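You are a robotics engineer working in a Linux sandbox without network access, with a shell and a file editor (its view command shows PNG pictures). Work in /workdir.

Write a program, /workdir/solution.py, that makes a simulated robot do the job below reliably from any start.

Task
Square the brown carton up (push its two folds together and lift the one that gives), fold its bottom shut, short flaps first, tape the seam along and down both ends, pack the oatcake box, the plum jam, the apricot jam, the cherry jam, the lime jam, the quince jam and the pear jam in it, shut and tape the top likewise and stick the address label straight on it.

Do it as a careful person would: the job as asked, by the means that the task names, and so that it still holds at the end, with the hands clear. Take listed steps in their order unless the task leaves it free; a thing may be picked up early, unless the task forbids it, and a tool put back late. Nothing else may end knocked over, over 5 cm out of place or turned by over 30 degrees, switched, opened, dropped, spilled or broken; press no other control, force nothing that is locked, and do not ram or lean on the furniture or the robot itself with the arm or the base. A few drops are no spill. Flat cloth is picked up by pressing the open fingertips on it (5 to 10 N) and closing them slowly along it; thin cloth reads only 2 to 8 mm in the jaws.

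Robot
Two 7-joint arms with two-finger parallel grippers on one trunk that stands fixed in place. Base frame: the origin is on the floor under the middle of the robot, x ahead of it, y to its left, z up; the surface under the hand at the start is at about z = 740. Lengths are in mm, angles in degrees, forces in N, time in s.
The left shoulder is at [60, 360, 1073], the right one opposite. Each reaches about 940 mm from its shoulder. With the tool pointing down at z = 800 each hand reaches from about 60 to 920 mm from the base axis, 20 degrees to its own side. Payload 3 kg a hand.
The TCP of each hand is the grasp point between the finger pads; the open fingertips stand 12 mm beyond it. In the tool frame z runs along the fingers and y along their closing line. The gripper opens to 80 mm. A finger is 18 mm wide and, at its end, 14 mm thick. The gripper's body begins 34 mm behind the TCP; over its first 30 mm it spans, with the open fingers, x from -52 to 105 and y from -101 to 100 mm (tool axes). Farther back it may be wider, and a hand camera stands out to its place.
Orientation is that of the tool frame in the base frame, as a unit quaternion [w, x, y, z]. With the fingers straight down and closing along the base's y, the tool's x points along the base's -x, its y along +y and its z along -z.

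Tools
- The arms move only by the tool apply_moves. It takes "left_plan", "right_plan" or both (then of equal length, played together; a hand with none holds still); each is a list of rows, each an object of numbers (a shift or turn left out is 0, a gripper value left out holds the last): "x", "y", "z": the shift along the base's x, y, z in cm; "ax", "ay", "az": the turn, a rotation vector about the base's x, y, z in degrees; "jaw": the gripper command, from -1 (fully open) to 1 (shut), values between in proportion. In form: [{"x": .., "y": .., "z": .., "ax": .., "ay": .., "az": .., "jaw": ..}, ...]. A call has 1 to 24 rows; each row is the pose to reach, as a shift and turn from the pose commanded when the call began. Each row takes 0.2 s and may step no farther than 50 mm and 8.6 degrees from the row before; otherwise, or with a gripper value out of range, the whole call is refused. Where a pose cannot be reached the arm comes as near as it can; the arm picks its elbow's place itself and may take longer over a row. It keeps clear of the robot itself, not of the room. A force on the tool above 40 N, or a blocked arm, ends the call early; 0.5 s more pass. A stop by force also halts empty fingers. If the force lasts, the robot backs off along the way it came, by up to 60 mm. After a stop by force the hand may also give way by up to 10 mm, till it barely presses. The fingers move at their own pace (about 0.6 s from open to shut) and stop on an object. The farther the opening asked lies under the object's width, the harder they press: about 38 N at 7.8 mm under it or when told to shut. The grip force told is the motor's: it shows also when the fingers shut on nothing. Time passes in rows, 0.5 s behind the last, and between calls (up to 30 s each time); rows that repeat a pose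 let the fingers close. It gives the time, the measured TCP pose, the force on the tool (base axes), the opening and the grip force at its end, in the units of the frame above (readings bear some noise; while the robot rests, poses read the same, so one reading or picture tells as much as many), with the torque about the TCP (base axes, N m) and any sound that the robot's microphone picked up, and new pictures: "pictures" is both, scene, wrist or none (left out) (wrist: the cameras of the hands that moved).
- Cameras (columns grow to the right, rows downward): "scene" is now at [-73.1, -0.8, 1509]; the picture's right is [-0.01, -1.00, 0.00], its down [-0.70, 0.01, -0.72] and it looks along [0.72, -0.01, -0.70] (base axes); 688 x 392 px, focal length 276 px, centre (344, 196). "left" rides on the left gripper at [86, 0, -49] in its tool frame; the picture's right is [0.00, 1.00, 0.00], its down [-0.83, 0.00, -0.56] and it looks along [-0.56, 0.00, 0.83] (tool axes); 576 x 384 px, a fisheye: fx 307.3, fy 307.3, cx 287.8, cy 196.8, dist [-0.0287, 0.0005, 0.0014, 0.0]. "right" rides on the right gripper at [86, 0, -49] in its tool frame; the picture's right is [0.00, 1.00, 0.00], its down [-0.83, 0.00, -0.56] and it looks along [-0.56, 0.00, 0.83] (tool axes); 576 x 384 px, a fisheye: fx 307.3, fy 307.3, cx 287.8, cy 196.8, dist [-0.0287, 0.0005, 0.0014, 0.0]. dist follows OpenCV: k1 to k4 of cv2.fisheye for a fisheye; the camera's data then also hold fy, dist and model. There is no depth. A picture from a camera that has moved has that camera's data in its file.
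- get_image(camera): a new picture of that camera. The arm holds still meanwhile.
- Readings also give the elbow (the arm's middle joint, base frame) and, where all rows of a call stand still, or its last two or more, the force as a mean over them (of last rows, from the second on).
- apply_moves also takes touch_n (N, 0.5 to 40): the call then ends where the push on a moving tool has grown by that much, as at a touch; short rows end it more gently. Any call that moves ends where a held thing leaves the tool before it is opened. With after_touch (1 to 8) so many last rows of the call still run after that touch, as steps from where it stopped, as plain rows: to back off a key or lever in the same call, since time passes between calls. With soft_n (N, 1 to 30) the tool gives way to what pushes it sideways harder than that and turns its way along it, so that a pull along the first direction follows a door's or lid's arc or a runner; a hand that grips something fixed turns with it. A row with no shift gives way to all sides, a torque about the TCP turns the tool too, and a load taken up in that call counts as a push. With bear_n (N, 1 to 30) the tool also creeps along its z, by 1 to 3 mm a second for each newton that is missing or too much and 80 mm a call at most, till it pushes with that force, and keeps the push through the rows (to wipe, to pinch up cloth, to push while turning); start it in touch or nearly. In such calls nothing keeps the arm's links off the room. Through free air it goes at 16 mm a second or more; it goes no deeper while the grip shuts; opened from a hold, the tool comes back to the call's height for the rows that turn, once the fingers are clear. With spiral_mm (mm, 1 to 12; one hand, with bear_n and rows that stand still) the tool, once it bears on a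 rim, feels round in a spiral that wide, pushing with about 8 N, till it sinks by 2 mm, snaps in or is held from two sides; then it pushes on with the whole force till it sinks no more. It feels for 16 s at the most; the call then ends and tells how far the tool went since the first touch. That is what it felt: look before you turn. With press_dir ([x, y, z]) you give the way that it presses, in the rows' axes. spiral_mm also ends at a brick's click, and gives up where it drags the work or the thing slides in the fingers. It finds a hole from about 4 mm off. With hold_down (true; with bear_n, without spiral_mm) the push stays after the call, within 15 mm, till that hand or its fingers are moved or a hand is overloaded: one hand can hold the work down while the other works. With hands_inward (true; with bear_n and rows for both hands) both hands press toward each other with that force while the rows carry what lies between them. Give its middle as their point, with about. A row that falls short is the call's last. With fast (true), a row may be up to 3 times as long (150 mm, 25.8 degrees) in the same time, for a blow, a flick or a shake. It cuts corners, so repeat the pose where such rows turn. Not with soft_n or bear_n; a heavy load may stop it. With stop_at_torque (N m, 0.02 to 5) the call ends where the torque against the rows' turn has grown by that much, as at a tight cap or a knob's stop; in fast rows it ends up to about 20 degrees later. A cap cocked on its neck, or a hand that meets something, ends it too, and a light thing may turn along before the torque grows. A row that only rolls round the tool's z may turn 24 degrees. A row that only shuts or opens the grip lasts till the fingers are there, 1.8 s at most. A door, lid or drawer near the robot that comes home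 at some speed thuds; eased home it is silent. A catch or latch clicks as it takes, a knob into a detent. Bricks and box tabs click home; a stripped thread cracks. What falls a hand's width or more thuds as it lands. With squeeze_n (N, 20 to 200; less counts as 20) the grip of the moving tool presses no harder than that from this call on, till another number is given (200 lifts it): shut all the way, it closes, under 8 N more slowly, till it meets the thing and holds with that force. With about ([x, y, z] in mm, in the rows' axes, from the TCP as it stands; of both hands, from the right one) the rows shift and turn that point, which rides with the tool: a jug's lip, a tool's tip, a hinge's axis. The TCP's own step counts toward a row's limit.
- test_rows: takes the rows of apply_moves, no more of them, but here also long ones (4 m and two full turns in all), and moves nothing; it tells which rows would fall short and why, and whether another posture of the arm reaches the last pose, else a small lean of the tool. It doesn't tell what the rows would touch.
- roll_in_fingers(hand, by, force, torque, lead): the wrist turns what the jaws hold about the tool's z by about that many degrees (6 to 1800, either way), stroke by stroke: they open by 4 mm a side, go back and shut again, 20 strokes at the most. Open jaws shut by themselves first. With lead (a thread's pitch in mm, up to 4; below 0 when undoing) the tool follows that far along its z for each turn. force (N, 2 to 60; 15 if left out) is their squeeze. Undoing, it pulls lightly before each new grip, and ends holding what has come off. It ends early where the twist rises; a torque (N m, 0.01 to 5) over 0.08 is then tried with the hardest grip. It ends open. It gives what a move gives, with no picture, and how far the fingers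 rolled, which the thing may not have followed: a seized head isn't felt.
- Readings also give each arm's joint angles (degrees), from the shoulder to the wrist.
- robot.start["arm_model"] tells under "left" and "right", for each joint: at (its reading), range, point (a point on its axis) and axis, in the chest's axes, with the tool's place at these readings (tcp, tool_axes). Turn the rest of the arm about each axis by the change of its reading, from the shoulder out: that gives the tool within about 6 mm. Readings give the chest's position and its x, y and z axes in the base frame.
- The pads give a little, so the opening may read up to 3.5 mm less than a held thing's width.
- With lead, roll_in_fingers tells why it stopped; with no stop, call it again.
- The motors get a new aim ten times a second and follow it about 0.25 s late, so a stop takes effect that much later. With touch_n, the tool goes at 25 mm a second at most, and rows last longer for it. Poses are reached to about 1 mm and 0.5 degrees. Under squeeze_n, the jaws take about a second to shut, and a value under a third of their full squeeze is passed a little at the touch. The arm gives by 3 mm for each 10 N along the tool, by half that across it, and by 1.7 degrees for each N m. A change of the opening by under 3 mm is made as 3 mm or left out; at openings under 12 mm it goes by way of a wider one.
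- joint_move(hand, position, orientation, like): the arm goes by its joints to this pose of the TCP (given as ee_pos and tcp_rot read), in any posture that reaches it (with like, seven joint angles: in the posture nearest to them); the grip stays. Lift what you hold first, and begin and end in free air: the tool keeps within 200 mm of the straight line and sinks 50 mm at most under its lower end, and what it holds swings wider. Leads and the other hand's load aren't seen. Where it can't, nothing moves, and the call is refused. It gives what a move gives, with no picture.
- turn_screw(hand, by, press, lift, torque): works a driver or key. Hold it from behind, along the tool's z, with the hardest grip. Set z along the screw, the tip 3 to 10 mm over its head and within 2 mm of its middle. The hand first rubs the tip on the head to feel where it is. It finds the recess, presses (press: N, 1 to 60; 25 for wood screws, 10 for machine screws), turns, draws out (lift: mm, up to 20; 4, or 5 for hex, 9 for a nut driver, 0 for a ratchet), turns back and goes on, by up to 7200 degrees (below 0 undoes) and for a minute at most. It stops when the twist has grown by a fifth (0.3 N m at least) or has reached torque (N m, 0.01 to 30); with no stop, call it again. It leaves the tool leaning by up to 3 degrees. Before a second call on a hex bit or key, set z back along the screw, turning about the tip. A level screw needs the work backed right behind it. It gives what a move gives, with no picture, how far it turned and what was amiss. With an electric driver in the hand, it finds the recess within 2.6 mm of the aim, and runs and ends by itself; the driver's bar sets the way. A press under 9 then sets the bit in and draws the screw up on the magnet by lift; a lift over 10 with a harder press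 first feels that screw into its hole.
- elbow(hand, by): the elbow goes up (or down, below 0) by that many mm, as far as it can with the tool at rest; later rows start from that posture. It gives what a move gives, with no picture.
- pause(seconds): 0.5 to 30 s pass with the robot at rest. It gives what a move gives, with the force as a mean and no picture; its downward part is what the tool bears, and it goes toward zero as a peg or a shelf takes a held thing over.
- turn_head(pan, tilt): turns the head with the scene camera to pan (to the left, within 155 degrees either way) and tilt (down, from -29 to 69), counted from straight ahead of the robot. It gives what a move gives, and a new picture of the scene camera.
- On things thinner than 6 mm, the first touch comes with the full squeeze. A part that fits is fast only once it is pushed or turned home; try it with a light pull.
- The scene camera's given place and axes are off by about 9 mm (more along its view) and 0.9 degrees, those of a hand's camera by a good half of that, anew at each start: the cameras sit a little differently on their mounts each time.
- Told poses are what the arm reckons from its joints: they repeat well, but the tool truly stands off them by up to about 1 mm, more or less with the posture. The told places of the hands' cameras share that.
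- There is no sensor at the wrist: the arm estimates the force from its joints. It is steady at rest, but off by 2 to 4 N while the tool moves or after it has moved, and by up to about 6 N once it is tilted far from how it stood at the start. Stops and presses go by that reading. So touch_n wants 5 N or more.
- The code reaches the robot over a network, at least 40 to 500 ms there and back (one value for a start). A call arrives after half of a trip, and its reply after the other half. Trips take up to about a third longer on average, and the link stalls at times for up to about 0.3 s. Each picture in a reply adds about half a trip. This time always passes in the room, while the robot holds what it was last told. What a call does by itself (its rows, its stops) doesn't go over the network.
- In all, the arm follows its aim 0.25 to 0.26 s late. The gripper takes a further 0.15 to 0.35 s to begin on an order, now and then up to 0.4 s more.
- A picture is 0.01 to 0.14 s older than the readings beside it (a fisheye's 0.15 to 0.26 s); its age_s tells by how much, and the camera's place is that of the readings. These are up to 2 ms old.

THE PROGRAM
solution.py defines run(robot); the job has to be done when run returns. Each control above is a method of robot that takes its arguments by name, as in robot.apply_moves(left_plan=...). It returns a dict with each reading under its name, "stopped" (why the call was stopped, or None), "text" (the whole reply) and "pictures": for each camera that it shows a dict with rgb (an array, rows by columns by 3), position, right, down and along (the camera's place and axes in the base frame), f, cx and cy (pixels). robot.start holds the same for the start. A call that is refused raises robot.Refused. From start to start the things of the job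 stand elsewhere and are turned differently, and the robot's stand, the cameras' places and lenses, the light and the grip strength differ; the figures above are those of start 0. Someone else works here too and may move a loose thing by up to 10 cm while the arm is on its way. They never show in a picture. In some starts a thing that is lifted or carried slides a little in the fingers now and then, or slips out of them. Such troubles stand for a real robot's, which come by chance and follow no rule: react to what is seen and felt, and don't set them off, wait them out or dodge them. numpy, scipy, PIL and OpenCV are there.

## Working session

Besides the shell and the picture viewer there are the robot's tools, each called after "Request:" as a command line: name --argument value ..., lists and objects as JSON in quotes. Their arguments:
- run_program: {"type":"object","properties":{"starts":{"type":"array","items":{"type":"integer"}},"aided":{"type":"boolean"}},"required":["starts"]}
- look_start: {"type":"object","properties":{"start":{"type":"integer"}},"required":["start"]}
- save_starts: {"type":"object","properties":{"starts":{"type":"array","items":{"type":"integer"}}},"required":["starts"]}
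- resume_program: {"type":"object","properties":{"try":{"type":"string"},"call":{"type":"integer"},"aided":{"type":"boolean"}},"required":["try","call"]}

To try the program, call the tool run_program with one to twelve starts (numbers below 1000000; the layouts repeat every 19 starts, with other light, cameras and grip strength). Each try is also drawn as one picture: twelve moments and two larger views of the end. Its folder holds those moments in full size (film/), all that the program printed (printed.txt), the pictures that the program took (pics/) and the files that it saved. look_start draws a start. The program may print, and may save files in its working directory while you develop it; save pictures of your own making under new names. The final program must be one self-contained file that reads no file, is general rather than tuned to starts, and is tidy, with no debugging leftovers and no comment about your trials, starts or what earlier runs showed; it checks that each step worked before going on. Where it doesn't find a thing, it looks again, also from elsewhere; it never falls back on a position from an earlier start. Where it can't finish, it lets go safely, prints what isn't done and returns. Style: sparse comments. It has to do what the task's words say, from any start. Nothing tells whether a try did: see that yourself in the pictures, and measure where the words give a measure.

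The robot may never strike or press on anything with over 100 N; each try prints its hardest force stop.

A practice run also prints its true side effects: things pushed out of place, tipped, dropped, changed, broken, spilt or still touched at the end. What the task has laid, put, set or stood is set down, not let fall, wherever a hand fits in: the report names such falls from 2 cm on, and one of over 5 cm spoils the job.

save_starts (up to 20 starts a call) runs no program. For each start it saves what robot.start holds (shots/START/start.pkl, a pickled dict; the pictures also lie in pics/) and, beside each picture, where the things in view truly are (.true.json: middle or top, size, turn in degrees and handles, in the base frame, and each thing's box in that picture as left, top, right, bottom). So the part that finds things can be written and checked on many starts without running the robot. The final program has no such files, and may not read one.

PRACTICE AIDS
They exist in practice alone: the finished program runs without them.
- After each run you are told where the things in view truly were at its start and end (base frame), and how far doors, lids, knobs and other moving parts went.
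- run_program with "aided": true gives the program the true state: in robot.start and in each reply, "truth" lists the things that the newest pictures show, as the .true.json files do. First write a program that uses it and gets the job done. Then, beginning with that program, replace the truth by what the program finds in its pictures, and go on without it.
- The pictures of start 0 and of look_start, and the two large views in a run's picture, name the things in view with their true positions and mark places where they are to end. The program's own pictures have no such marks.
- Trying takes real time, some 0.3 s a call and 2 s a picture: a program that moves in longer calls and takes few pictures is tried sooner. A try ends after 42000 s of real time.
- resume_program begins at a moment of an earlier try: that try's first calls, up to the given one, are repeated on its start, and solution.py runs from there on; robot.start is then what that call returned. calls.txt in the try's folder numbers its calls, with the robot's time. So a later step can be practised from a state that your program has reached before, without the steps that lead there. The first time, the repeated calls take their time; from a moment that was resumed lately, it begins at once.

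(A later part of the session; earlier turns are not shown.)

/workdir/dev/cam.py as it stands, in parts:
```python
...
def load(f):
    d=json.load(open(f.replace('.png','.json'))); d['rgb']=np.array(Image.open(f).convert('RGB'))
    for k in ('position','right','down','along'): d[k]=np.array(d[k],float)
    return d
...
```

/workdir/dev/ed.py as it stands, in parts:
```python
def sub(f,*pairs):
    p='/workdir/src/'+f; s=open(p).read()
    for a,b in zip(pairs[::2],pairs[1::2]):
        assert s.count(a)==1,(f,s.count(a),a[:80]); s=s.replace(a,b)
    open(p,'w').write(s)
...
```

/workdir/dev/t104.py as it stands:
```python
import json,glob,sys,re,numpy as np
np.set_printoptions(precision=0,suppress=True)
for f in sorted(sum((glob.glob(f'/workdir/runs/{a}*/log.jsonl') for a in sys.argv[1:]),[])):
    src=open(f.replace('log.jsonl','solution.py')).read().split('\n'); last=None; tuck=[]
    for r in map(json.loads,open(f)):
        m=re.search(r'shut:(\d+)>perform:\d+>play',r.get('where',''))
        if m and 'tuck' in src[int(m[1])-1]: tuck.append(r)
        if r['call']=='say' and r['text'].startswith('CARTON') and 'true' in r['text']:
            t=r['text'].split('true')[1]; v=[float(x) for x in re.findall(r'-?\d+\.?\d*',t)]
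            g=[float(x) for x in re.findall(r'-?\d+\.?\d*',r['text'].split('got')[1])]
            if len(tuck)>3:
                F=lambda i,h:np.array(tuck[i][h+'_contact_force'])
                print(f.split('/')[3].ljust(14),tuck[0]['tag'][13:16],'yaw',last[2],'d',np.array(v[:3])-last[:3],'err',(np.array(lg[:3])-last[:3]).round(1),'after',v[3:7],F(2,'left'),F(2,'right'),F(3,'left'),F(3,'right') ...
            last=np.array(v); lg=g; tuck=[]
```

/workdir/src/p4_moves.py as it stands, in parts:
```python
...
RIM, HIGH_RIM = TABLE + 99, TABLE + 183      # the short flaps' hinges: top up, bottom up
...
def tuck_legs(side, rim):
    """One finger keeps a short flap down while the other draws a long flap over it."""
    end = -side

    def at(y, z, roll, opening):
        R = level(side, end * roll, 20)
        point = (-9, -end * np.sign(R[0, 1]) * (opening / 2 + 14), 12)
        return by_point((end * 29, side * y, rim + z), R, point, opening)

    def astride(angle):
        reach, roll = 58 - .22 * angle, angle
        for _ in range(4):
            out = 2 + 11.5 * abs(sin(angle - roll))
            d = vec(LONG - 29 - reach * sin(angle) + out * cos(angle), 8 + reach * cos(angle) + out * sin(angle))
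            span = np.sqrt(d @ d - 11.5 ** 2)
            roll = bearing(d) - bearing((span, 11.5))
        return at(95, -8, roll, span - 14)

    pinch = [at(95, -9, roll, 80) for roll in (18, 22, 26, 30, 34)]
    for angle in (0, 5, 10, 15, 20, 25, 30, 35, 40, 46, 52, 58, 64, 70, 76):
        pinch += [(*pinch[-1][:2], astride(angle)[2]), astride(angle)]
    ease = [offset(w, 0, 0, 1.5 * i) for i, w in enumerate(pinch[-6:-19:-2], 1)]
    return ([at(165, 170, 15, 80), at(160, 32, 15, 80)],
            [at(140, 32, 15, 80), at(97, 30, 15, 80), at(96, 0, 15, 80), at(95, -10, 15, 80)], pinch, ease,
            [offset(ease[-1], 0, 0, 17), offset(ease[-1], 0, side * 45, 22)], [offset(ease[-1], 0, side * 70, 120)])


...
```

```bash
cd /workdir/src; sed -n 330,780p p6_job.py
```

```text
    def squared(self, angle, slide):
        """Where the carton will lie when it has been opened from an angle."""
        return self.carton.frame.moved(*slide).moved(0, 25 * (1 - cos(angle)) - 47)

    def squaring_paths(self, angle, slide):
        """Both hands' waypoints for opening the carton and for standing it up."""
        return {h: [self.carton.frame.pose(*w) for w in sum(opening_legs(side, angle, slide), [])]
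                + sum(tumbling_legs(side, self.squared(angle, slide), self.work, **TURN_UP), [])
                for h, side in SIDES.items()}

    def best_slide(self, angle):
        """How the carton should slide while it is opened, so that the hands reach it and keep off the tools."""
        def cost(slide):
            paths = self.squaring_paths(angle, slide)
            P = footprint(BASE, paths[LEFT] + paths[RIGHT])
            from_edge = self.bot.table.local(self.squared(angle, slide).origin)[0]
            wrists = self.bot.table.local(np.array([p - 295 * R[:, 2] for p, R, _ in paths[LEFT] + paths[RIGHT]]))
            return (max([695] + [stretch(h, *w[:2]) for h in SIDES for w in paths[h]]) + norm(slide) / 100
                    + max(0, abs(wrists[:, 1]).max() + (55 if angle else 15) - self.bot.half_width)
                    + max(0, 20 - min(thing.gap(P).min() for thing in (self.gun, self.label))) + max(0, 115 - from_edge))

        if angle > 30 or cost((0, 0, 0)) < 698:
            return 0, 0, 0
        return min(product((0, -35, -70), (30, 0, -30, -60, -90, -120), vec(0, -.5, -1) * self.carton.frame.yaw), key=cost)

    def squaring_zone(self, angle, slide):
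        P = [footprint(BASE, path) for path in self.squaring_paths(angle, slide).values()]
        return np.concatenate(P + [floor(self.carton.frame, 136, 130 + 85 * cos(angle)), floor(self.work, 95, 130),
                                   floor(self.squared(angle, slide), 136, 130)])

    def tumbling_zone(self, start, how):
        P = [footprint(BASE, sum(tumbling_legs(side, start, self.work, **how), [])) for side in SIDES.values()]
        return np.concatenate(P + [floor(self.work, 95, 130)])

    def gun_zone(self):
        near, home = within_reach(self.gun.frame), self.gun_home or self.gun.frame
        drags = [footprint(place, grasps(GUN, [BY_TAIL])) for place in (near, home) if near.distance(home) > 5]
        return np.concatenate([footprint(near, grasps(GUN, [BY_NECK])), *drags])

    def loose(self):
        return [t for t in self.goods if t in self.bot.things]

    def stand_aside(self, thing, zone):
        """Moves a thing out of a zone, if possible to where it may stay till it is packed."""
        hand = self.hand_for(thing)
        later = [self.gun_zone(), self.tumbling_zone(self.work, TURN_OVER)]
        if self.box in self.loose() and thing is not self.box:
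            later += [footprint(self.box.frame, grasps(self.box.kind, [0]))]

        def errand():
            return (any(self.pick(hand, thing, *slants) for slants in SLANTS)
                    and self.put_on_table(hand, np.concatenate([zone, *later]), zone))

        return self.handle(hand, errand)

    def make_room(self, zone):
        """Stands goods aside that are in a zone, or that will be hard to reach."""
        moved = False
        for _ in range(14):
            awkward = [t for t in self.loose()
                       if t.gap(zone).min() < 18 or norm((t.frame.origin - SHOULDERS[self.hand_for(t)])[:2]) > 790]
            if any(self.stand_aside(thing, zone) for thing in awkward):
                moved = True
            elif moved:
                self.look_over()
                moved = False
            else:
                break
        require(all(t.gap(zone).min() > -10 for t in self.loose()), 'there is no room to work in')

    def thin_out(self, place, size):
        """Stands one of the goods that are nearest to a place aside. Tells if it could."""
        near = [t for t in self.loose() if t.kind is not FALLEN_JAR and t.frame.distance(place) < 200]
        return any(self.stand_aside(t, floor(place, size, size)) for t in sorted(near, key=lambda t: t.frame.distance(place))[:3])

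    def fetch(self, hand, thing, pitch):
        """Picks a thing up as it has to be held for packing; first moves it or a neighbour if need be."""
        for left in 4, 3, 2, 1, 0:
            if self.pick(hand, thing, (pitch,)):
                return
            require(left and self.thin_out(thing.frame, 50), f'the {thing.name} is out of reach')

    def drag_gun(self, goal):
        """Slides the tape gun by its tail to a place that depends on where it lies."""
        require(self.pick(RIGHT, self.gun, [BY_TAIL], lift=0), 'the tape gun is out of reach')
        self.gun_home = self.gun_home or self.gun.frame
        place = goal(self.gun.frame)
        self.bot.play({RIGHT: [self.held[RIGHT][1][:2]]}, place, step=10)
        self.let_go(RIGHT, 14, 88)
        self.gun.frame = place
        self.bot.things.append(self.gun)

    def take_gun(self):
        for _ in range(3):
            self.make_room(self.gun_zone())
            if within_reach(self.gun.frame).distance(self.gun.frame):
                self.handle(RIGHT, lambda: self.drag_gun(within_reach))
            if self.pick(RIGHT, self.gun, [BY_NECK]):
                self.gun_home = self.gun_home or self.gun.frame
                return
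        raise Trouble('the tape gun is out of reach')

    def return_gun(self):
        def errand():
            if RIGHT not in self.held:
                self.take_gun()
            self.gun.frame = within_reach(self.gun_home)
            self.put_on_table(RIGHT)

        self.handle(RIGHT, errand)
        if self.gun.frame.distance(self.gun_home) > 32:
            self.handle(RIGHT, lambda: self.drag_gun(lambda _: self.gun_home))

    def free_places(self, hand, thing, keep_free):
        """Batches of places for a thing on one hand's side. The first leave room for others that have to move."""
        bot, merits, foot = self.bot, {}, thing.corners()[::2]
        yaws = {JAR: [0], FALLEN_JAR: [180]}.get(thing.kind, (0, 45, 90, 135))
        for x, y, yaw in product(np.arange(35, 420, 12), np.arange(bot.half_width - 48, -100, -12), yaws):
            frame = bot.table.moved(x, SIDES[hand] * y, yaw)
            reach = norm((frame.origin - SHOULDERS[hand])[:2])
            if reach < 780 and (frame.y > self.work.y) == (hand == LEFT):
                spare = Thing(thing.kind, frame).gap(keep_free).min()
                room = min(bot.gap(frame.points(foot)).min(), bot.table.local(frame.points(foot))[:, 0].min() + 10)
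                if spare > 22 and room > 10 and bot.gap(frame.at(0, 0, TABLE + 130)) > 60:
                    merits[frame] = min(room, 40) + min(spare, 40) / 2 - max(0, reach - 750) / 2 - frame.distance(thing.frame) / 25
        waiting = sum(self.hand_for(t) == hand and t.gap(keep_free).min() < 18 for t in self.loose())
        spots = np.array([f.origin for f in merits])
        left = {f: capacity(spots, f.origin, waiting) for f in merits}
        apart = []
        for f in sorted(merits, key=lambda f: (left[f], merits[f]), reverse=True):
            if all(f.distance(g) > 30 for g in apart):
                apart.append(f)
        for count in range(waiting, -1, -1):
            yield [f for f in apart if left[f] == count][:9]

    # ---- the steps

    def begin(self, legs, *args, hands=SIDES, like=None, frame=None):
        """Travels to where a manoeuvre on the carton starts; gives its legs, ready to play."""
        legs = {h: legs(SIDES[h], *args) for h in hands}
        self.bot.travel({h: sum(legs[h], []) for h in hands}, frame or self.carton.frame, like)
        return [dict(zip(hands, leg)) for leg in zip(*legs.values())]

    def back_out(self):
        self.bot.opening = {h: min(80, self.bot.width(h) + 6) for h in SIDES}
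        for shift in (0, 10, 25), (0, 20, 15), (0, 0, 100):
            with suppress(Stopped, Slipped):
                self.bot.shift({h: vec(*shift) * (1, side, 1) for h, side in SIDES.items()}, self.carton.frame, step=12)

    def perform(self, legs, *args, steps):
        """Plays a manoeuvre of both hands, and backs out of it if they are stopped."""
        try:
            for leg, step in zip(self.begin(legs, *args), steps):
                with suppress(Slipped):
                    self.bot.play(leg, self.carton.frame, step=step, degrees=8, rest=2)
        except Stopped:
            self.back_out()

    def square(self, angle=0):
        """Opens the carton, from the angle at which its walls stand, till it stays square."""
        for left in 4, 3, 2, 1, 0:
            if abs(angle - 90) < 14:
                return
            require(left, 'the carton does not stay square')
            try:
                self.open_out(0 if angle < 6 else min(angle, 80))
            except Stopped:
                self.back_out()
            angle = self.inspect(lying, [85])[0]

    def open_out(self, angle):
        """Opens the carton well past square, since its creases spring back."""
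        bot = self.bot
        for last_try in False, False, True:
            frame, slide = self.carton.frame, self.best_slide(angle)
            self.make_room(self.squaring_zone(angle, slide))
            down, meet, lift, let_go, *_ = self.begin(opening_legs, angle, slide)
            bot.play(down, frame, step=20)
            if angle or last_try or lies_flat_at(self.look(*SIDES), frame):
                break
            self.inspect(lying, [0])
            self.look_over()
        bot.play(meet, frame, step=8)
        bot.play(lift, frame, step=5, degrees=4, rest=2)
        self.carton.frame = self.squared(angle, slide)
        sunk = bot.press({RIGHT: -UP}, lambda: bot.force(RIGHT)[2], 9, 2, 12)
        over, to_stop, back = ({RIGHT: leg} for leg in opening_legs(-1, angle, slide, sunk)[4:])
        bot.play({LEFT: let_go[LEFT]}, frame, step=25)
        bot.play(over, frame, step=6, rest=1)
        with suppress(Stopped):
            bot.play(to_stop, frame, step=5, touch_n=10)
        bot.play(back, frame, step=10)

    def tumble(self, how, shape, angles):
        """Takes the carton between both hands, turns it and sets it down at the work place."""
        bot = self.bot
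        for _ in range(3):
            frame = self.carton.frame
            self.make_room(self.tumbling_zone(frame, how))
            with suppress(Stopped):
                over, near, meet, carry, release, away = self.begin(
                    lambda side: tumbling_legs(side, frame, self.work, **how), frame=BASE)
                bot.play(over, step=30)
                bot.play(near, step=10)
                bot.play(meet, step=4)
                bot.play({h: [clasp(side, frame, how['low'], how['rolls'][0], how['dips'][0])] for h, side in SIDES.items()},
                         step=3, rest=2)
                if (bot.force(LEFT) - bot.force(RIGHT)) @ frame.R[:, 1] / 2 > 9:
                    break
            self.back_out()
            found = self.inspect(shape, angles)
            if shape is lying:
                self.square(found[0])
        else:
            raise Trouble('the hands get no hold on the carton')
        bot.play(carry, step=14, degrees=6)
        self.carton.frame = self.work
        try:
            bot.play(release, step=3)
            bot.play(away)
        except Stopped:
            self.back_out()

    def shut(self, shape, rim, angles):
        """Folds the short flaps in, then the long ones over them, creasing each so that it stays."""
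        creased = False
        for _ in range(9):
            angles = self.inspect(shape, angles)
            short, long = min(angles[:2]), min(angles[2:])
            if creased and short > 70 and long > 35:
                return
            creased = short > 70 and long > 23
            if creased:
                self.perform(crease_long_legs, rim, steps=(40, 8, 10, 30))
                angles = HALF_SHUT
            elif short > 35:
                self.perform(tuck_legs, rim, steps=(40, 8, 40, 40, 8, 20))
                angles = [85, 85, 33, 33]
            else:
                self.perform(crease_short_legs, rim, short - 2, steps=(40, 12, 25))
                angles = [50, 50, *angles[2:]]
        raise Trouble('the flaps do not stay folded')

    def tape(self, shape, rim):
        angles = HALF_SHUT
        for _ in range(2):
            if self.carton.frame.distance(self.work) > 10 or abs(self.carton.frame.yaw - self.work.yaw) > 2.5:
                self.tumble(dict(low=rim - 20, high=rim - 20, rolls=(0, 0), dips=(12, 12), carry=rim - 20), shape, angles)
                self.inspect(shape, angles)
            self.run_tape(shape, rim)
            angles = self.inspect(shape, SHUT)
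            if min(angles[2:]) > 78 and tape_gaps(self.views, self.carton.frame, rim + LID) == 0:
                return
        raise Trouble('the tape does not hold the seam')

    def run_tape(self, shape, rim):
        bot, frame = self.bot, self.carton.frame

        def path(leans):
            return [GUN_HANGS] + [frame.pose(*w) for w in sum(taping_legs(rim + LID, *leans), [])]

        def leans_from(postures):
            def margin(leans):
                return bot.trace(RIGHT, postures, densify(path(leans)))[1].max()

            weak, least = ramp(bot.squeeze(RIGHT), 34, 24), (18, -66)
            enough = min(10, max(0, margin(least) - 6))
            options = product(np.arange(36 + 14 * weak, 20, -5), np.arange(-66 - 9 * weak, -65, 3))
            return next((leans for leans in options if margin(leans) > enough), least)

        def get_ready():
            self.take_gun()
            behind, push, off = self.begin(trimming_legs, hands=[LEFT], frame=BASE)
            bot.travel({RIGHT: path(leans_from(bot.postures(RIGHT, *GUN_HANGS)))}, like=TAPING_POSTURE)
            leans = leans_from(bot.joints(RIGHT)[None])
            bot.play(behind, step=25)
            bot.play(push, step=8, rest=2)
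            bot.play(off, step=25)
            bot.load[RIGHT] = (self.gun.corners() - self.held[RIGHT][1][0]) @ GUN_HOLD
            bot.play({RIGHT: taping_legs(rim + LID, *leans)[0]}, frame, step=25)
            return leans

        leans = self.handle(RIGHT, get_ready)
        down, meet, up = ({RIGHT: leg} for leg in taping_legs(rim + LID, *leans)[1:4])
        near, shut, ease, aside, back, lower, stay, rise, leave = self.begin(hold_legs, rim, hands=[LEFT])
        bot.play(near, frame)
        bot.play(shut, frame, rest=2)
        self.carton.blocks = bounds(shape(SHUT))
        bot.play(down, frame, step=25, rest=2)
        tare = bot.force(RIGHT)[2]
        bot.play(meet, frame, step=4, rest=2)
        bot.play(up, frame, step=5, degrees=3, rest=2)
        sink = bot.press({RIGHT: -UP}, lambda: bot.force(RIGHT)[2] - tare, 9, 5.6, 10)
        first, second, corner, end, cut, away = ({RIGHT: leg} for leg in taping_legs(rim + LID, *leans, sink)[4:])
        bot.play(first, frame, step=8, rest=2)
        bot.play(ease, frame, step=4)
        bot.play(aside, frame)
        bot.play(second, frame, step=8, degrees=4, rest=2)
        bot.play(back, frame)
        with suppress(Stopped):
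            bot.play(lower, frame)
            bot.play(stay, frame, step=5, rest=2)
        bot.play(corner, frame, step=5, rest=2)
        bot.play(end, frame, step=5, rest=2)
        bot.play(cut, frame, step=8, degrees=3)
        bot.play(rise, frame)
        bot.mind_elbow(LEFT, leave[LEFT], frame)
        bot.play(leave, frame)
        self.handle(RIGHT, lambda: RIGHT in self.held and bot.play(away, frame))
        self.return_gun()

    def spread(self):
        """Bends the top flaps outward, so that the hands fit in."""
        self.make_room(floor(self.work, 135, 205))
        angles = [0] * 4
        for _ in range(6):
            angles = self.inspect(TOP_UP, angles)
            if max(angles[:2]) > -42:
                self.perform(spread_short_legs, steps=(25, 10, 25))
                angles = [*SPREAD[:2], *angles[2:]]
            elif max(angles[2:]) > -11:
                self.perform(spread_long_legs, steps=(25, 10, 25))
                angles = SPREAD
            else:
                return
        raise Trouble('the top flaps do not stay open')

    def pack(self):
        """The box goes in the middle, and three jars at each end."""
        slots = {side: list(SLOTS) for side in SIDES.values()}
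        for thing in self.goods:
            hand = self.hand_for(thing)
            side = SIDES[hand] if slots[SIDES[hand]] else -SIDES[hand]
            x, *slot = (28, 0, 0, 0, 0) if thing is self.box else slots[side].pop(0)
            require(any(self.handle(hand, lambda: self.stow(hand, thing, side, x + dx, *slot)) for dx in (0, -4, 4)),
                    f'the {thing.name} does not go in')

    def stow(self, hand, thing, side, x, y, yaw, pitch, tilt):
        bot, frame = self.bot, self.carton.frame
        self.fetch(hand, thing, pitch)
        if thing is self.box:
            pose, way = (vec(x, y, thing.kind.top + 1), DOWN), [-3 * UP]
        else:
            lean = Rx(side * 10) @ Rz(yaw) @ Ry(-tilt)
            foot = vec(x, side * y, TABLE + 8 + 25 * norm(lean[2, :2]))
            pose = foot + lean @ UP * (self.held[hand][1][0][2] - TABLE), lean @ Ry(-pitch) @ DOWN
            # A tilted jar is not pressed down, or its foot slides. The middle one goes in where there is most room.
            way = [UP] if tilt else [(0, side * (WIDTHS[self.box.kind][0] / 2 - 37), 14), (0, 0, 14), -3 * UP]
        stowed = self.put(hand, frame, pose, way, 7, 190, 120)
        if stowed:
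            bot.travel({hand: [(vec(0, SIDES[hand] * 250, TABLE + 290), DOWN, 80)]}, frame)
        else:
            self.put_on_table(hand, floor(frame, 110, 200))
            self.inspect(TOP_UP, SPREAD)
        return stowed

    def peel_label(self):
        bot = self.bot
        near, scoop, peel, lift = peeling_legs()
        for _ in range(4):
            planned = self.label.frame = Frame(self.label.frame.x, self.label.frame.y, wrap(self.label.frame.yaw, 180, bot.table.yaw))
            bot.travel({LEFT: [(*w, 26) for w in near + scoop + lift]}, planned)
            bot.play({LEFT: near}, planned)
            if not self.refind(self.label, self.look(LEFT)):
                self.look_for(LEFT, self.label)
            elif self.label.frame.distance(planned) < 10:
                frame = self.label.frame.moved(0, 0, 180 * round((planned.yaw - self.label.frame.yaw) / 180))
                with suppress(Stopped):
                    bot.play({LEFT: scoop}, frame, step=5, rest=1)
                    bot.grip(LEFT, 0, squeeze_n=20)
                with suppress(Slipped):
                    bot.play({LEFT: peel}, frame, step=4)
                bot.play({LEFT: lift}, frame, step=15)
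                if not self.refind(self.label, self.look(LEFT)):
                    return
        raise Trouble('the label does not come off its stand')

    def lay_label(self):
        bot, frame = self.bot, self.carton.frame
        bot.load[LEFT] = np.array([(0, 0, 110)])
        _, over, pin, unpin = self.begin(pinning_legs, hands=[RIGHT])
        near, lay, off, away = self.begin(labelling_legs, hands=[LEFT])
        bot.play(near, frame, step=15, rest=3)
        with suppress(Slipped):
            bot.play(lay, frame, step=6, rest=1)
        bot.load[LEFT] = np.zeros((0, 3))
        bot.play(over, frame, step=20)
        bot.play(pin, frame, step=5, rest=2)
        bot.grip(LEFT, 12)
        bot.play(off, frame, step=5)
        bot.play(away, frame, step=15)
        bot.play(unpin, frame, step=20)

    def stick_label(self):
        bot = self.bot
        self.peel_label()
        for _ in range(3):
            self.lay_label()
            if place := self.find_stuck_label():
                break
        require(place, 'the label is not on the carton')
        spots = [(vec(x, 0, RIM + LID + 12), Rz(90 * np.sign(place.yaw)).T @ crosswise(-1, 0), 30) for x in (-38, 0, 38)]
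        bot.travel({RIGHT: [offset(w, 0, 0, z) for w in spots for z in (30, 0)]}, place)
        for spot in spots:
            bot.play({RIGHT: [offset(spot, 0, 0, 12)]}, place)
            require(bot.feel(RIGHT, place.at(*spot[0]) - 6 * UP, 7), 'the label is not pressed on')
            bot.shift({RIGHT: 14 * UP}, step=10)
        place = self.find_stuck_label()
        require(place and abs(wrap(place.yaw - self.carton.frame.yaw, 90)) < 8, 'the label is not straight')

    def find_stuck_label(self):
        self.inspect(TOP_UP, SHUT)
        return STUCK_LABEL.fit(self.views, STUCK_LABEL.search(self.views, self.carton.frame, 260, 320)[0][1])

    def steps(self):
        return (('looking round', self.survey),
                ('squaring the carton', self.square),
                ('standing it bottom up', lambda: self.tumble(TURN_UP, lying, [85])),
                ('shutting the bottom', lambda: self.shut(BOTTOM_UP, HIGH_RIM, [0] * 4)),
                ('taping the bottom', lambda: self.tape(BOTTOM_UP, HIGH_RIM)),
                ('turning it over', lambda: self.tumble(TURN_OVER, BOTTOM_UP, SHUT)),
                ('spreading the top flaps', self.spread),
                ('packing', self.pack),
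                ('shutting the top', lambda: self.shut(TOP_UP, RIM, SPREAD)),
                ('taping the top', lambda: self.tape(TOP_UP, RIM)),
                ('sticking the label on', self.stick_label),
                ('drawing the hands back', self.look_over))

    def give_up(self):
        """Sets down what the hands hold and draws them back."""
        def set_down(hand):
            self.put_on_table(hand, *[floor(self.work, 110, 200)] * (self.held[hand][0] is not self.gun))

        for hand, act in [*product(self.held, [set_down]), *product(SIDES, [self.bot.draw_back])]:
            with suppress(Trouble, self.robot.Refused):
                act(hand)


def run(robot):
    job = Job(robot)
    names, steps = zip(*job.steps())
    for i, step in enumerate(steps):
        try:
            step()
        except Exception as trouble:
            print(f'Stopped: {trouble}. Not done:', ', '.join(names[i:]))
            job.give_up()
            return
    print('The carton is packed, taped and labelled.')
```

```bash
cd /workdir/dev; python3 t104.py 124 2>&1 | tail -50; echo; python3 t104.py 123 2>&1 | tail -40; ls /workdir | head -50
```

```text
124_start114   bot yaw -10.2 d [ 0.  2. -6.] err [-1.  1.  0.] after [84.0, 83.0, 22.0, 20.0] [-4.  4. 22.] [ 8.  3. 19.] [-2.  4.  7.] [3. 1. 9.]  slip
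124_start114   bot yaw -15.9 d [ 1. -0. -0.] err [-1.  1. -1.] after [86.0, 86.0, 33.0, 33.0] [-3.  4. 21.] [ 6. -1. 19.] [-0.  4. 21.] [ 2.  0. 18.]  
124_start114   top yaw -14.0 d [ 0. -0. -1.] err [ 0.  0. -1.] after [86.0, 86.0, 31.0, 32.0] [-12.   7.  24.] [10.  2. 18.] [-1.  3. 22.] [ 4.  3. 18.]  
124_start131   bot yaw -9.9 d [ 2.  0. -4.] err [ 2. -0. -0.] after [85.0, 85.0, 29.0, 29.0] [-9.  5. 23.] [ 9. -1. 20.] [-6.  3. 23.] [ 5. -2. 18.]  
124_start131   top yaw -14.0 d [ 0. -0. -1.] err [ 2. -1. -1.] after [85.0, 86.0, 31.0, 32.0] [-15.   9.  25.] [ 9. -1. 18.] [-4.  4. 24.] [ 4. -1. 17.]  
124_start133   bot yaw -9.9 d [ 0.  1. -5.] err [-0.  0.  0.] after [84.0, 84.0, 22.0, 22.0] [-6.  1. 21.] [ 7. -1. 20.] [-4.  1. 10.] [ 3. -1.  8.]  slip
124_start133   bot yaw -14.5 d [ 0. -0. -0.] err [ 0. -2.  0.] after [85.0, 85.0, 32.0, 32.0] [-4.  2. 18.] [ 6. -6. 16.] [-0.  1. 20.] [ 0. -3. 18.]  
124_start133   top yaw -11.9 d [ 0.  0. -1.] err [-1. -1.  1.] after [85.0, 85.0, 31.0, 31.0] [-12.   6.  26.] [10. -2. 14.] [-0.  0. 20.] [ 2. -4. 20.]  
124_start140   bot yaw -9.9 d [ 0.  1. -5.] err [-1.  0. -0.] after [85.0, 84.0, 27.0, 25.0] [-5.  0. 22.] [ 4.  2. 21.] [-4.  2. 10.] [ 2. -1.  7.]  slip
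124_start140   top yaw -15.5 d [ 0.  0. -1.] err [-1.  1. -0.] after [86.0, 86.0, 32.0, 34.0] [-12.   6.  23.] [10. -2. 15.] [-3.  0. 19.] [ 0.  1. 17.]  
124_start141   bot yaw -9.9 d [ 0.  0. -2.] err [ 1. -0. -0.] after [85.0, 85.0, 29.0, 31.0] [-7.  2. 18.] [ 6.  0. 16.] [-5.  2.  6.] [ 3. -3.  8.]  slip
124_start141   top yaw -14.0 d [-0.  0. -0.] err [-0.  0. -0.] after [85.0, 86.0, 30.0, 32.0] [-9.  4. 20.] [ 7. -2. 15.] [-6.  4.  6.] [ 2. -2.  7.]  slip
124_start142   bot yaw -9.9 d [ 5.  0. -6.] err [-1.  0.  0.] after [85.0, 84.0, 27.0, 22.0] [-7.  1. 20.] [ 7.  0. 18.] [-6.  2. 11.] [3. 0. 7.]  slip
124_start142   top yaw -14.3 d [ 0. -0. -1.] err [ 0. -0. -1.] after [86.0, 86.0, 33.0, 34.0] [-15.   6.  26.] [10.  0. 15.] [-5.  0. 26.] [ 2. -0. 18.]  
124_start144   bot yaw -6.8 d [ 0.  0. -4.] err [1. 1. 0.] after [83.0, 83.0, 22.0, 22.0] [-7.  2. 14.] [ 7.  2. 20.] [-5.  2.  4.] [ 5. -0.  7.]  slip
124_start144   bot yaw -11.1 d [ 1.  0. -0.] err [ 1.  0. -0.] after [86.0, 86.0, 32.0, 32.0] [-6.  5. 14.] [ 6. -1. 18.] [-4.  2. 14.] [ 3. -1. 17.]  
124_start144   top yaw -9.7 d [-0. -0. -2.] err [ 1. -0.  1.] after [84.0, 85.0, 24.0, 26.0] [-14.   7.  19.] [10.  0. 14.] [-6.  4.  6.] [5. 1. 7.]  slip
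124_start145   bot yaw -10.6 d [ 1. -1. -2.] err [-1. -1.  0.] after [85.0, 85.0, 29.0, 29.0] [-6.  4. 21.] [ 7.  0. 14.] [-5.  5. 10.] [ 4. -3.  7.]  slip
124_start145   top yaw -13.8 d [ 0.  0. -0.] err [-1.  1. -1.] after [85.0, 85.0, 30.0, 31.0] [-12.   8.  20.] [ 7. -2. 17.] [-6.  8.  9.] [ 2. -0.  7.]  slip
124_start146   bot yaw -10.4 d [10. -2. -6.] err [-1. -1. -0.] after [86.0, 84.0, 31.0, 16.0] [-6.  2. 17.] [ 5.  1. 18.] [-5.  4. 17.] [ 5. -1. 16.]  
124_start146   bot yaw -16.4 d [ 1. -2. -1.] err [-1. -0. -1.] after [86.0, 86.0, 34.0, 32.0] [-4.  7. 18.] [ 5. -3. 16.] [-0.  4. 18.] [ 2. -4. 17.]  
124_start146   top yaw -14.5 d [ 0. -1. -1.] err [-0. -2. -0.] after [85.0, 86.0, 31.0, 33.0] [-14.   8.  24.] [ 9. -2. 16.] [-3.  4. 20.] [ 2. -2. 18.]  
124_start148   bot yaw -9.7 d [ 2. -1. -4.] err [-1.  1.  0.] after [84.0, 84.0, 23.0, 22.0] [-5.  1. 14.] [ 6. -0. 20.] [-3.  3.  5.] [ 6. -1.  7.]  slip
124_start148   bot yaw -14.0 d [ 2.  0. -1.] err [-2.  0. -1.] after [86.0, 86.0, 32.0, 32.0] [-5.  3. 13.] [ 6. -4. 19.] [-2.  2. 16.] [ 1. -2. 19.]  
124_start148   top yaw -13.8 d [ 0. -0. -2.] err [-1.  1. -0.] after [85.0, 86.0, 31.0, 32.0] [-12.   5.  17.] [10. -1. 16.] [-2.  1. 17.] [ 3.  0. 19.]  
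124_start149   bot yaw -10.2 d [-0. -2. -3.] err [-2.  0. -0.] after [84.0, 84.0, 26.0, 26.0] [-9.  2. 22.] [ 5. -2. 17.] [-6.  1. 10.] [ 0. -4.  7.]  slip

123_start114   bot yaw -9.9 d [-4. -1. -5.] err [-1. -0.  0.] after [84.0, 84.0, 23.0, 24.0] [-6.  6. 30.] [ 8.  3. 21.] [-2.  3. 11.] [ 3.  2. 10.]  slip
123_start114   bot yaw -14.5 d [ 2.  0. -0.] err [-0.  1. -1.] after [86.0, 86.0, 34.0, 34.0] [-2.  6. 25.] [ 6. -1. 22.] [-1.  5. 25.] [ 2. -0. 22.]  
123_start122   bot yaw -10.2 d [ 4. -1. -3.] err [-1.  1. -0.] after [86.0, 85.0, 32.0, 30.0] [-6.  3. 25.] [ 8.  0. 21.] [-6.  1. 25.] [ 7.  2. 18.]  
123_start122   top yaw -16.2 d [0. 0. 0.] err [-1.  1. -0.] after [86.0, 86.0, 34.0, 35.0] [-13.   7.  26.] [ 9. -4. 21.] [-6.  6. 12.] [-0.  1.  8.]  slip
123_start125   bot yaw -6.8 d [-0.  0. -1.] err [1. 0. 1.] after [85.0, 85.0, 30.0, 30.0] [-8. -2. 21.] [ 8.  0. 19.] [-7. -0.  8.] [ 4. -2. 12.]  slip
123_start125   top yaw -9.4 d [ 0. -0. -1.] err [-0. -0.  0.] after [85.0, 86.0, 31.0, 32.0] [-10.   2.  23.] [ 5. -4. 20.] [-8.  1.  9.] [-1. -2. 11.]  slip
123_start127   bot yaw -10.4 d [ 2. -0. -1.] err [0. 2. 0.] after [85.0, 85.0, 32.0, 32.0] [-9.  1. 22.] [ 8.  1. 22.] [-4.  2. 23.] [ 4. -0. 20.]  
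123_start127   top yaw -13.8 d [ 0.  0. -0.] err [ 2.  2. -0.] after [86.0, 86.0, 32.0, 33.0] [-15.   6.  26.] [11. -1. 20.] [-3.  5. 24.] [ 5. -4. 20.]  
123_start131   bot yaw -9.9 d [-0.  0. -1.] err [2. 0. 0.] after [85.0, 85.0, 30.0, 30.0] [-8.  5. 25.] [ 7.  1. 25.] [-3.  4. 11.] [ 3. -2. 11.]  slip
123_start132   bot yaw -10.4 d [ 0. -0. -1.] err [-1.  1.  0.] after [85.0, 85.0, 32.0, 32.0] [-6. -1. 26.] [ 5.  1. 24.] [-5. -2. 26.] [ 1. -0. 20.]  
123_start132   top yaw -13.3 d [ 0.  0. -0.] err [-0.  1.  0.] after [86.0, 86.0, 33.0, 34.0] [-13.   3.  27.] [ 4. -2. 20.] [-4. -1. 26.] [ 1. -4. 21.]  
123_start133   bot yaw -10.2 d [ 2. -1. -2.] err [-0. -1.  0.] after [85.0, 85.0, 31.0, 31.0] [-6.  2. 26.] [10. -0. 22.] [-3. -2. 25.] [ 3. -3. 22.]  
123_start133   top yaw -12.6 d [ 0. -0. -0.] err [-1. -1.  0.] after [86.0, 86.0, 32.0, 33.0] [-14.   6.  27.] [ 9. -3. 22.] [-1.  1. 25.] [ 3. -3. 19.]  
123_start134   bot yaw -9.9 d [ 2. -1. -1.] err [ 0. -1.  0.] after [85.0, 85.0, 32.0, 32.0] [-6.  1. 27.] [ 6.  2. 20.] [-3.  3. 27.] [ 3.  3. 16.]  
123_start134   top yaw -13.8 d [ 1. -1. -6.] err [0. 1. 0.] after [83.0, 84.0, 18.0, 22.0] [-11.   4.  27.] [ 6.  2. 19.] [-3.  3.  8.] [2. 1. 6.] STOP 
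123_start134   top yaw -20.1 d [ 0.  0. -0.] err [ 0.  0. -1.] after [86.0, 86.0, 32.0, 34.0] [-8.  8. 26.] [-0.  0. 21.] [-3.  3. 13.] [-2.  2. 10.]  slip
123_start135   bot yaw -10.2 d [ 2. -1. -2.] err [-2. -2.  0.] after [85.0, 85.0, 31.0, 31.0] [-8.  1. 28.] [ 8.  0. 20.] [-3.  3. 23.] [ 3.  1. 20.]  
123_start135   top yaw -14.0 d [ 0. -0. -0.] err [-0. -0. -0.] after [86.0, 86.0, 32.0, 33.0] [-18.   4.  26.] [12. -2. 22.] [-6.  2. 23.] [ 2. -1. 21.]  
123_start136   bot yaw -9.7 d [ 2.  0. -1.] err [-2.  1. -0.] after [86.0, 86.0, 32.0, 32.0] [-6.  0. 27.] [ 8. -2. 20.] [-1. -1. 24.] [ 2. -2. 19.]  
123_start136   top yaw -14.3 d [ 0.  0. -0.] err [-1.  1. -1.] after [86.0, 86.0, 33.0, 35.0] [-12.   3.  25.] [ 8. -3. 20.] [ 1.  1. 24.] [-1. -2. 19.]  
123_start137   bot yaw -10.2 d [ 2. -0. -2.] err [-1.  1.  0.] after [85.0, 85.0, 31.0, 30.0] [-4.  7. 20.] [ 7.  1. 19.] [-1.  3. 22.] [ 2.  0. 19.]  
123_start137   top yaw -14.4 d [ 0.  0. -0.] err [0. 0. 0.] after [85.0, 86.0, 31.0, 32.0] [-11.  10.  18.] [ 7. -2. 21.] [-2.  7.  4.] [ 1. -2.  8.]  slip
123_start139   bot yaw -9.9 d [ 2. -0. -2.] err [ 0. -0.  0.] after [85.0, 85.0, 31.0, 31.0] [-7. -1. 27.] [ 6.  0. 16.] [-4. -2. 24.] [ 1. -2. 15.]  
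123_start139   top yaw -13.2 d [0. 0. 0.] err [0. 1. 1.] after [85.0, 86.0, 31.0, 32.0] [-10.   2.  27.] [ 1. -1. 18.] [-4.  1. 12.] [-1. -3.  5.]  slip
__pycache__
dev
pics
runs
shots
solution.py
src
src_075
src_095
src_105
src_110
src_115
src_123
start0
v
```

```bash
cd /workdir/dev; cat t104.py; cat lg.py; cat t6.py; cat ../src/dbg.py; cat ../src/go.sh ../src/mk.sh
```

```text
import json,glob,sys,re,numpy as np
np.set_printoptions(precision=0,suppress=True)
for f in sorted(sum((glob.glob(f'/workdir/runs/{a}*/log.jsonl') for a in sys.argv[1:]),[])):
    src=open(f.replace('log.jsonl','solution.py')).read().split('\n'); last=None; tuck=[]
    for r in map(json.loads,open(f)):
        m=re.search(r'shut:(\d+)>perform:\d+>play',r.get('where',''))
        if m and 'tuck' in src[int(m[1])-1]: tuck.append(r)
        if r['call']=='say' and r['text'].startswith('CARTON') and 'true' in r['text']:
            t=r['text'].split('true')[1]; v=[float(x) for x in re.findall(r'-?\d+\.?\d*',t)]
            g=[float(x) for x in re.findall(r'-?\d+\.?\d*',r['text'].split('got')[1])]
            if len(tuck)>3:
                F=lambda i,h:np.array(tuck[i][h+'_contact_force'])
                print(f.split('/')[3].ljust(14),tuck[0]['tag'][13:16],'yaw',last[2],'d',np.array(v[:3])-last[:3],'err',(np.array(lg[:3])-last[:3]).round(1),'after',v[3:7],F(2,'left'),F(2,'right'),F(3,'left'),F(3,'right'),'STOP'*('limit' in (tuck[3]['stopped'] or '')),'slip'*('left the' in (tuck[3]['stopped'] or '')))
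            last=np.array(v); lg=g; tuck=[]
import sys,json,glob,numpy as np
np.set_printoptions(precision=0,suppress=True,linewidth=220)
# lg.py run [from to]  : says and notes; with a range all calls
runs=sorted(glob.glob('/workdir/runs/'+sys.argv[1]+'*')); rng=list(map(int,sys.argv[2:4])) if len(sys.argv)>3 else None
pat=sys.argv[2] if len(sys.argv)==3 else None
import re
I=lambda v:'['+' '.join('%d'%round(x) for x in v)+']'
for run in runs:
  if len(runs)>1: print('==',run.split('/')[-1])
  for l in open(run+'/log.jsonl'):
    r=json.loads(l); o=None
    if rng and not rng[0]<=r['n']<=rng[1]: continue
    note=re.sub(r'\(the readings.*?\)|; the commanded pose.*?(/|$)|stopped in ','',r.get('note','')).replace('the force on the tool ','')
    w='>'.join(r.get('where','').split('>')[-3:])
    if r['call']=='say': o=f"{r['n']} {r['text']}"
    elif rng:
        o=f"{r['n']} {r['call'][:5]} {w} "+('' if r['call']=='get_image' else ' '.join(f"{h[0]}{I(r[h+'_ee_pos'])}F{I(r[h+'_contact_force'])}w{r[h+'_gripper_width']:.0f}" for h in ('left','right')))+' '+note[:200]
    elif note and not re.fullmatch(r'(heard: (rip|snap|, )+|row \d+ \(\w+ hand\): changed by as much as was asked| / )+',note): o=f"{r['n']} {w} {note[:220]}"
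    if o and (not pat or re.search(pat,o)): print(o)
from lib import *
import io
def thaw(run,i):
    f=glob.glob(f'/workdir/runs/{run}/state{i}_*.pkl')[0]
    class U(pickle.Unpickler):
        def persistent_load(s,k): return None if k=='robot' else Job if k=='DevJob' else globals()[k]
    return U(open(f,'rb')).load()
def view_of(job,p): return View(p,job.green[p['hand']],job.mounts[p['hand']])
def draw(v,P,col=(255,0,0),im=None):
    im=v.rgb.copy()*1.6 if im is None else im
    for u in v.project(P): cv2.circle(im,tuple(np.int32(u*16)),12,col,-1,shift=4)
    return np.clip(im,0,255)
if __name__=='__main__':
  ims=[]
  for run,ns in (('068_start0',(129,)),('068_start3',(140,147))):
    job=thaw(run,1)
    TT={}
    for p in pics(run):
        TT.update(p['truth'])
        if p['rec']['n'] in ns:
            v=view_of(job,p); T=trueframes(TT); g=T['blue tape gun']; ims.append(draw(v,g.points(GUN.P)))
  save(np.hstack(ims))
# ---- development only
import json, sys, time, pickle, traceback, os
np.set_printoptions(precision=1,suppress=True,linewidth=220)
class Spy:
    def __init__(s,r,n=0): s.r=r; s.start=r.start; s.Refused=r.Refused; s.n=n; s.tag=''; s.truth={}; s.T={}; s.log=open('log.jsonl','w')
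    def say(s,*a):
        s.log.write(json.dumps(dict(call='say',n=s.n,tag=s.tag,text=' '.join(map(str,a))))+'\n'); s.log.flush()
    def __getattr__(s,name):
        f=getattr(s.r,name)
        def call(**k):
            try: out=f(**k)
            except s.Refused as e: s.say('REFUSED',name,e); raise
            s.n+=1
            rec={a:v for a,v in out.items() if a not in('pictures','text')}; rec.update(n=s.n,call=name,tag=s.tag)
            fr=[x for x in traceback.extract_stack()[:-1] if x.filename.endswith('solution.py')]
            rec['where']='>'.join(f'{x.name}:{x.lineno}' for x in fr if x.name not in('run','<lambda>','send','<module>','<listcomp>','drive'))
            note=' / '.join(l for l in out['text'].split('\n') if l.strip() and not l.startswith(('time_s','left_','right_','chest','head','truth','stops so far','picture')) and 'joints allow' not in l)
            rec['note']=note
            if name=='get_image':
                s.truth[k['camera']]={t['name']:t for t in out.get('truth') or []}; s.T.update(s.truth[k['camera']]); p=out['pictures'][k['camera']]
                rec['camera']=k['camera']; rec['pic']={a:v for a,v in p.items() if a!='rgb'}
                rec['file']=f"p{s.n:03d}_{k['camera']}.png"; cv2.imwrite(rec['file'],np.asarray(p['rgb'])[...,::-1]); rec['note']=''
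            else: rec.pop('truth',None)
            s.log.write(json.dumps(rec,default=lambda a:np.asarray(a).tolist())+'\n'); s.log.flush()
            return out
        return call
def oracle(T,shape,angles,old):
    C={k[13:]:v for k,v in T.items() if k.startswith('brown carton')}
    ang=[C[k]['now'] if 'back' not in k else 180-C[k]['now'] for k in ('left wall','right wall','back wall') if k in C]
    W={k:vec(*C[k]['centre']) for k in ('left wall','right wall') if k in C}
    if len(W)==2: c=(W['left wall']+W['right wall'])/2; f=Frame(*c[:2],bearing(W['left wall']-W['right wall'])-90)
    else:
        k=next(iter(W)); ax=[C[n]['axis'] for n in C if n.endswith('flap') and n.startswith(('left','right'))]
        yaw=wrap(bearing(ax[0]),180) if ax else old.yaw
        f=Frame(*W[k][:2],yaw).moved(0,-122 if k[0]=='l' else 122)
    if shape is lying: return f,ang[:1],ang[:1]
    part=' bottom flap' if shape is BOTTOM_UP else ' top flap'
    names=('left','right')+(('back','front') if shape is BOTTOM_UP else ('front','back'))
    return f,[C[n+part]['now'] if n+part in C else a for n,a in zip(names,angles)],ang[:1]
ORACLE=False
def trueframe(T,thing):
    n={'label':'address label','tape gun':'blue tape gun','flat carton':'brown carton'}.get(thing.name,thing.name)
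    if n not in T: return None
    t=T[n]
    if thing.kind is LABEL: return Frame(*t['centre'][:2],t['yaw']+90)
    if thing.kind is GUN: return Frame(*t['handles'][0][:2],t['yaw']).moved(50,0)
    if thing.kind is FLAT: return Frame(*t['centre'][:2],t['yaw']+90).moved(0,-85)
    return Frame(*t['centre'][:2],t['yaw'])
class DevJob(Job):
    def steps(s):
        a=Job.steps(s); return a[:1]+(('making room',lambda:s.make_room(s.squaring_zone(0,s.best_slide(0)))),)+a[1:]
    def refind(s,thing,views,*a,**k):
        old=thing.frame; ok=Job.refind(s,thing,views,*a,**k); t=trueframe(s.robot.T,thing); f=thing.frame
        e=None if t is None else vec(*t.local(f.origin)[:2],0 if thing.kind is JAR else wrap(f.yaw-t.yaw,180))
        s.robot.say('REFIND' if not ok or f.distance(old)>5 or e is not None and abs(e).max()>2.5 else 'refind',thing.name,ok,'LYING'*(thing.kind is FALLEN_BOX),'moved',round(f.distance(old),1),'err',e); return ok
    def find_fallen(s,jar,views):
        ok=Job.find_fallen(s,jar,views); t=s.robot.T.get(jar.name); f=jar.frame
        s.robot.say('FALLEN',jar.name,ok,(round(f.x),round(f.y),round(f.yaw)),'true',t and t['centre'],'scores',[round(x[0],2) for x in FALLEN_JAR.search(views,f,200,200,2)]); return ok
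    def fit_carton(s,shape,angles,choices=()):
        r=s.robot; T={}
        for h in SIDES: T.update(r.truth.get(h,{}))
        try: tr=oracle(T,shape,angles,s.carton.frame) if T else None
        except Exception: tr=None
        got=Job.fit_carton(s,shape,angles,choices)
        d=lambda f:(round(f.x,1),round(f.y,1),round(f.yaw,1))
        r.say('CARTON',{lying:'lying',TOP_UP:'top',BOTTOM_UP:'bottom'}[shape],2,'guess',d(s.carton.frame),[round(a) for a in angles],'got',d(got[0]),[round(a) for a in got[1]],round(float(got[2]),2),*(('true',d(tr[0]),[round(a) for a in tr[1]],tr[2]) if tr else ()))
        return got
def freeze(job):
    K={JAR:'JAR',BOX:'BOX',FALLEN_BOX:'FALLEN_BOX',FALLEN_JAR:'FALLEN_JAR',LABEL:'LABEL',GUN:'GUN',FLAT:'FLAT'}
    class P(pickle.Pickler):
        def persistent_id(s,o):
            if isinstance(o,Kind): return K[o]
            if o is job.robot: return 'robot'
            if isinstance(o,type) and o.__name__ in globals() and globals()[o.__name__] is o and o.__module__!='numpy' and not o.__module__.startswith('scipy'): return o.__name__
    import io; f=io.BytesIO(); st=job.bot.state; job.bot.state=None; job.views=[]; P(f).dump(job); job.bot.state=st; return f.getvalue()
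def thaw(data,robot):
    class U(pickle.Unpickler):
        def persistent_load(s,k): return robot if k=='robot' else globals()[k]
    import io; job=U(io.BytesIO(data)).load(); job.bot.state=robot.start; return job
def drive(robot,first=0,last=99,state=None,n=0):
    r=Spy(robot,n); job=DevJob(r) if state is None else thaw(state,r); t0=time.time()
    for i,(name,step) in enumerate(job.steps()):
        if not first<=i<=last: continue
        r.tag=name; r.say('STEP',i,name,'wall',round(time.time()-t0))
        if i: open(f'state{i}_{r.n}.pkl','wb').write(freeze(job))
        try: step()
        except Exception as e:
            w='>'.join(f'{x.name}:{x.lineno}' for x in traceback.extract_tb(e.__traceback__)[1:])
            print('FAIL',i,name,r.n,w,repr(e)[:300]); r.say('FAIL',w,repr(e)); 
            for h in SIDES: r.get_image(camera=h)
            return job
        if i==0: r.say('THINGS',[(t.name[:5],round(t.frame.x),round(t.frame.y),round(t.frame.yaw)) for t in job.bot.things],'table',round(job.bot.table.x),round(job.bot.table.y),round(job.bot.table.yaw,1),job.bot.half_width)
    open(f'state{i+1 if last==99 else last+1}_{r.n}.pkl','wb').write(freeze(job))
    print('done',r.n,round(time.time()-t0)); return job
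_travel=Pilot.travel
def travel(s,paths,frame=BASE,*a,**k):
    _travel(s,paths,frame,*a,**k)
    for h,p in paths.items():
        m=s.margin_along(h,[frame.pose(*w) for w in p])
        if m<10 and hasattr(s.robot,'say'): s.robot.say('MARGIN',h,round(m),'>'.join(x.name for x in traceback.extract_stack()[-4:-1]))
Pilot.travel=travel
#!/bin/bash
# go.sh ORACLE first last [run]   builds the dev solution; with a run, embeds that run's state for the first step
cd /workdir/src
python3 - "$@" <<'P' > /tmp/x_run.py
import sys,glob,base64
o,first,last=sys.argv[1:4]; print('ORACLE =',bool(int(o)))
if len(sys.argv)>4:
    f=glob.glob(f'/workdir/runs/{sys.argv[4]}/state{first}_*.pkl')[0]; n=int(f[:-4].split('_')[-1]); print('resume at call',n,file=sys.stderr)
    print(f'import base64\ndef run(robot): drive(robot,{first},{last},base64.b64decode({base64.b64encode(open(f,"rb").read())!r}),{n})')
else: print(f'def run(robot): drive(robot,{first},{last})')
P
./mk.sh dbg.py $EXTRA /tmp/x_run.py
#!/bin/bash
cd /workdir/src; cat p[0-9]_*.py "$@" > /workdir/solution.py; python3 -m py_compile /workdir/solution.py
```

```bash
cd /workdir/dev; cat > e.py <<'E'
from ed import *
sub('p4_moves.py', '''    end = -side

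    def at(y, z, roll, opening):''', '''    end, sunk = -side, 8 if rim == RIM else 10

    def at(y, z, roll, opening):''',
'return at(95, -8, roll, span - 14)', 'return at(95, -sunk, roll, span - 14)',
'pinch = [at(95, -9, roll, 80)', 'pinch = [at(95, -1 - sunk, roll, 80)')
E
diff ../src_123/p4_moves.py ../src/p4_moves.py; cat ed.py; ls ../shots/5 ../shots/5/pics; python3 -c "
import json
for f in ['000_scene']:
    for t in json.load(open('/workdir/shots/5/pics/'+f+'.true.json')): print(t)
"
```

```text
122c122
<         return at(95, -10, roll, span - 14)
---
>         return at(95, -8, roll, span - 14)
124c124
<     pinch = [at(95, -10, roll, 80) for roll in (18, 22, 26, 30, 34)]
---
>     pinch = [at(95, -9, roll, 80) for roll in (18, 22, 26, 30, 34)]
152c152
<     stay, over = by_point((0, -side * 45, top), R, (9, 0, 12)), (vec(-35, side * 45, top + 290), R)
---
>     stay, over = by_point((25, -side * 45, top), R, (9, 0, 12)), (vec(-35, side * 45, top + 290), R)
157c157
<             [over, offset(stay, -20, side * 15, 175)], [offset(stay, 0, 0, 20)], [offset(stay, 0, 0, -4)],
---
>             [over, offset(stay, -25, side * 15, 175)], [offset(stay, 0, 0, 20)], [offset(stay, 0, 0, -4)],
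def sub(f,*pairs):
    p='/workdir/src/'+f; s=open(p).read()
    for a,b in zip(pairs[::2],pairs[1::2]):
        assert s.count(a)==1,(f,s.count(a),a[:80]); s=s.replace(a,b)
    open(p,'w').write(s)
def between(f,a,b,new):
    p='/workdir/src/'+f; s=open(p).read(); assert s.count(a)==1,(f,s.count(a),a); i=s.index(a); j=s.index(b,i+1) if b else len(s)
    open(p,'w').write(s[:i]+new+s[j:])
../shots/5:
pics
start.pkl

../shots/5/pics:
000_left.json
000_left.png
000_left.true.json
000_right.json
000_right.png
000_right.true.json
000_scene.json
000_scene.png
000_scene.true.json
time_s
things
```

Request:
look_start --start 5

```text
time_s: 0.0
left_ee_pos: [355.7, 437.7, 1050.4]
left_tcp_rot: [0.0, 0.0, 1.0, 0.0]
left_contact_force: [0.0, 0.0, 0.0]
left_wrist_torque: [0.0, 0.0, 0.0]
left_gripper_width: 80.0
left_finger_force: 0.1
left_joint angles: [2.2, -46.1, -16.3, 160.9, -12.9, 64.6, -3.6]
left_elbow: [-111.8, 389.9, 1348.9]
right_ee_pos: [405.8, 65.0, 1106.7]
right_tcp_rot: [0.0, 0.0, 1.0, 0.0]
right_contact_force: [0.0, 0.0, 0.0]
right_wrist_torque: [0.0, 0.0, 0.0]
right_gripper_width: 80.0
right_finger_force: 0.0
right_joint angles: [46.0, -1.4, 4.8, 114.9, 0.2, 66.5, 50.8]
right_elbow: [106.9, -302.1, 1391.1]
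chest position: [0.1, 0.0, 1072.9]
chest axes: [[1.0, 0.0, 0.0], [0.0, 1.0, 0.0], [0.0, 0.0, 1.0]]
head pan, tilt: [32.6, 45.0]
pictures: runs/125_start5/pics/000_scene.png, runs/125_start5/pics/000_right.png, runs/125_start5/pics/000_left.png
```

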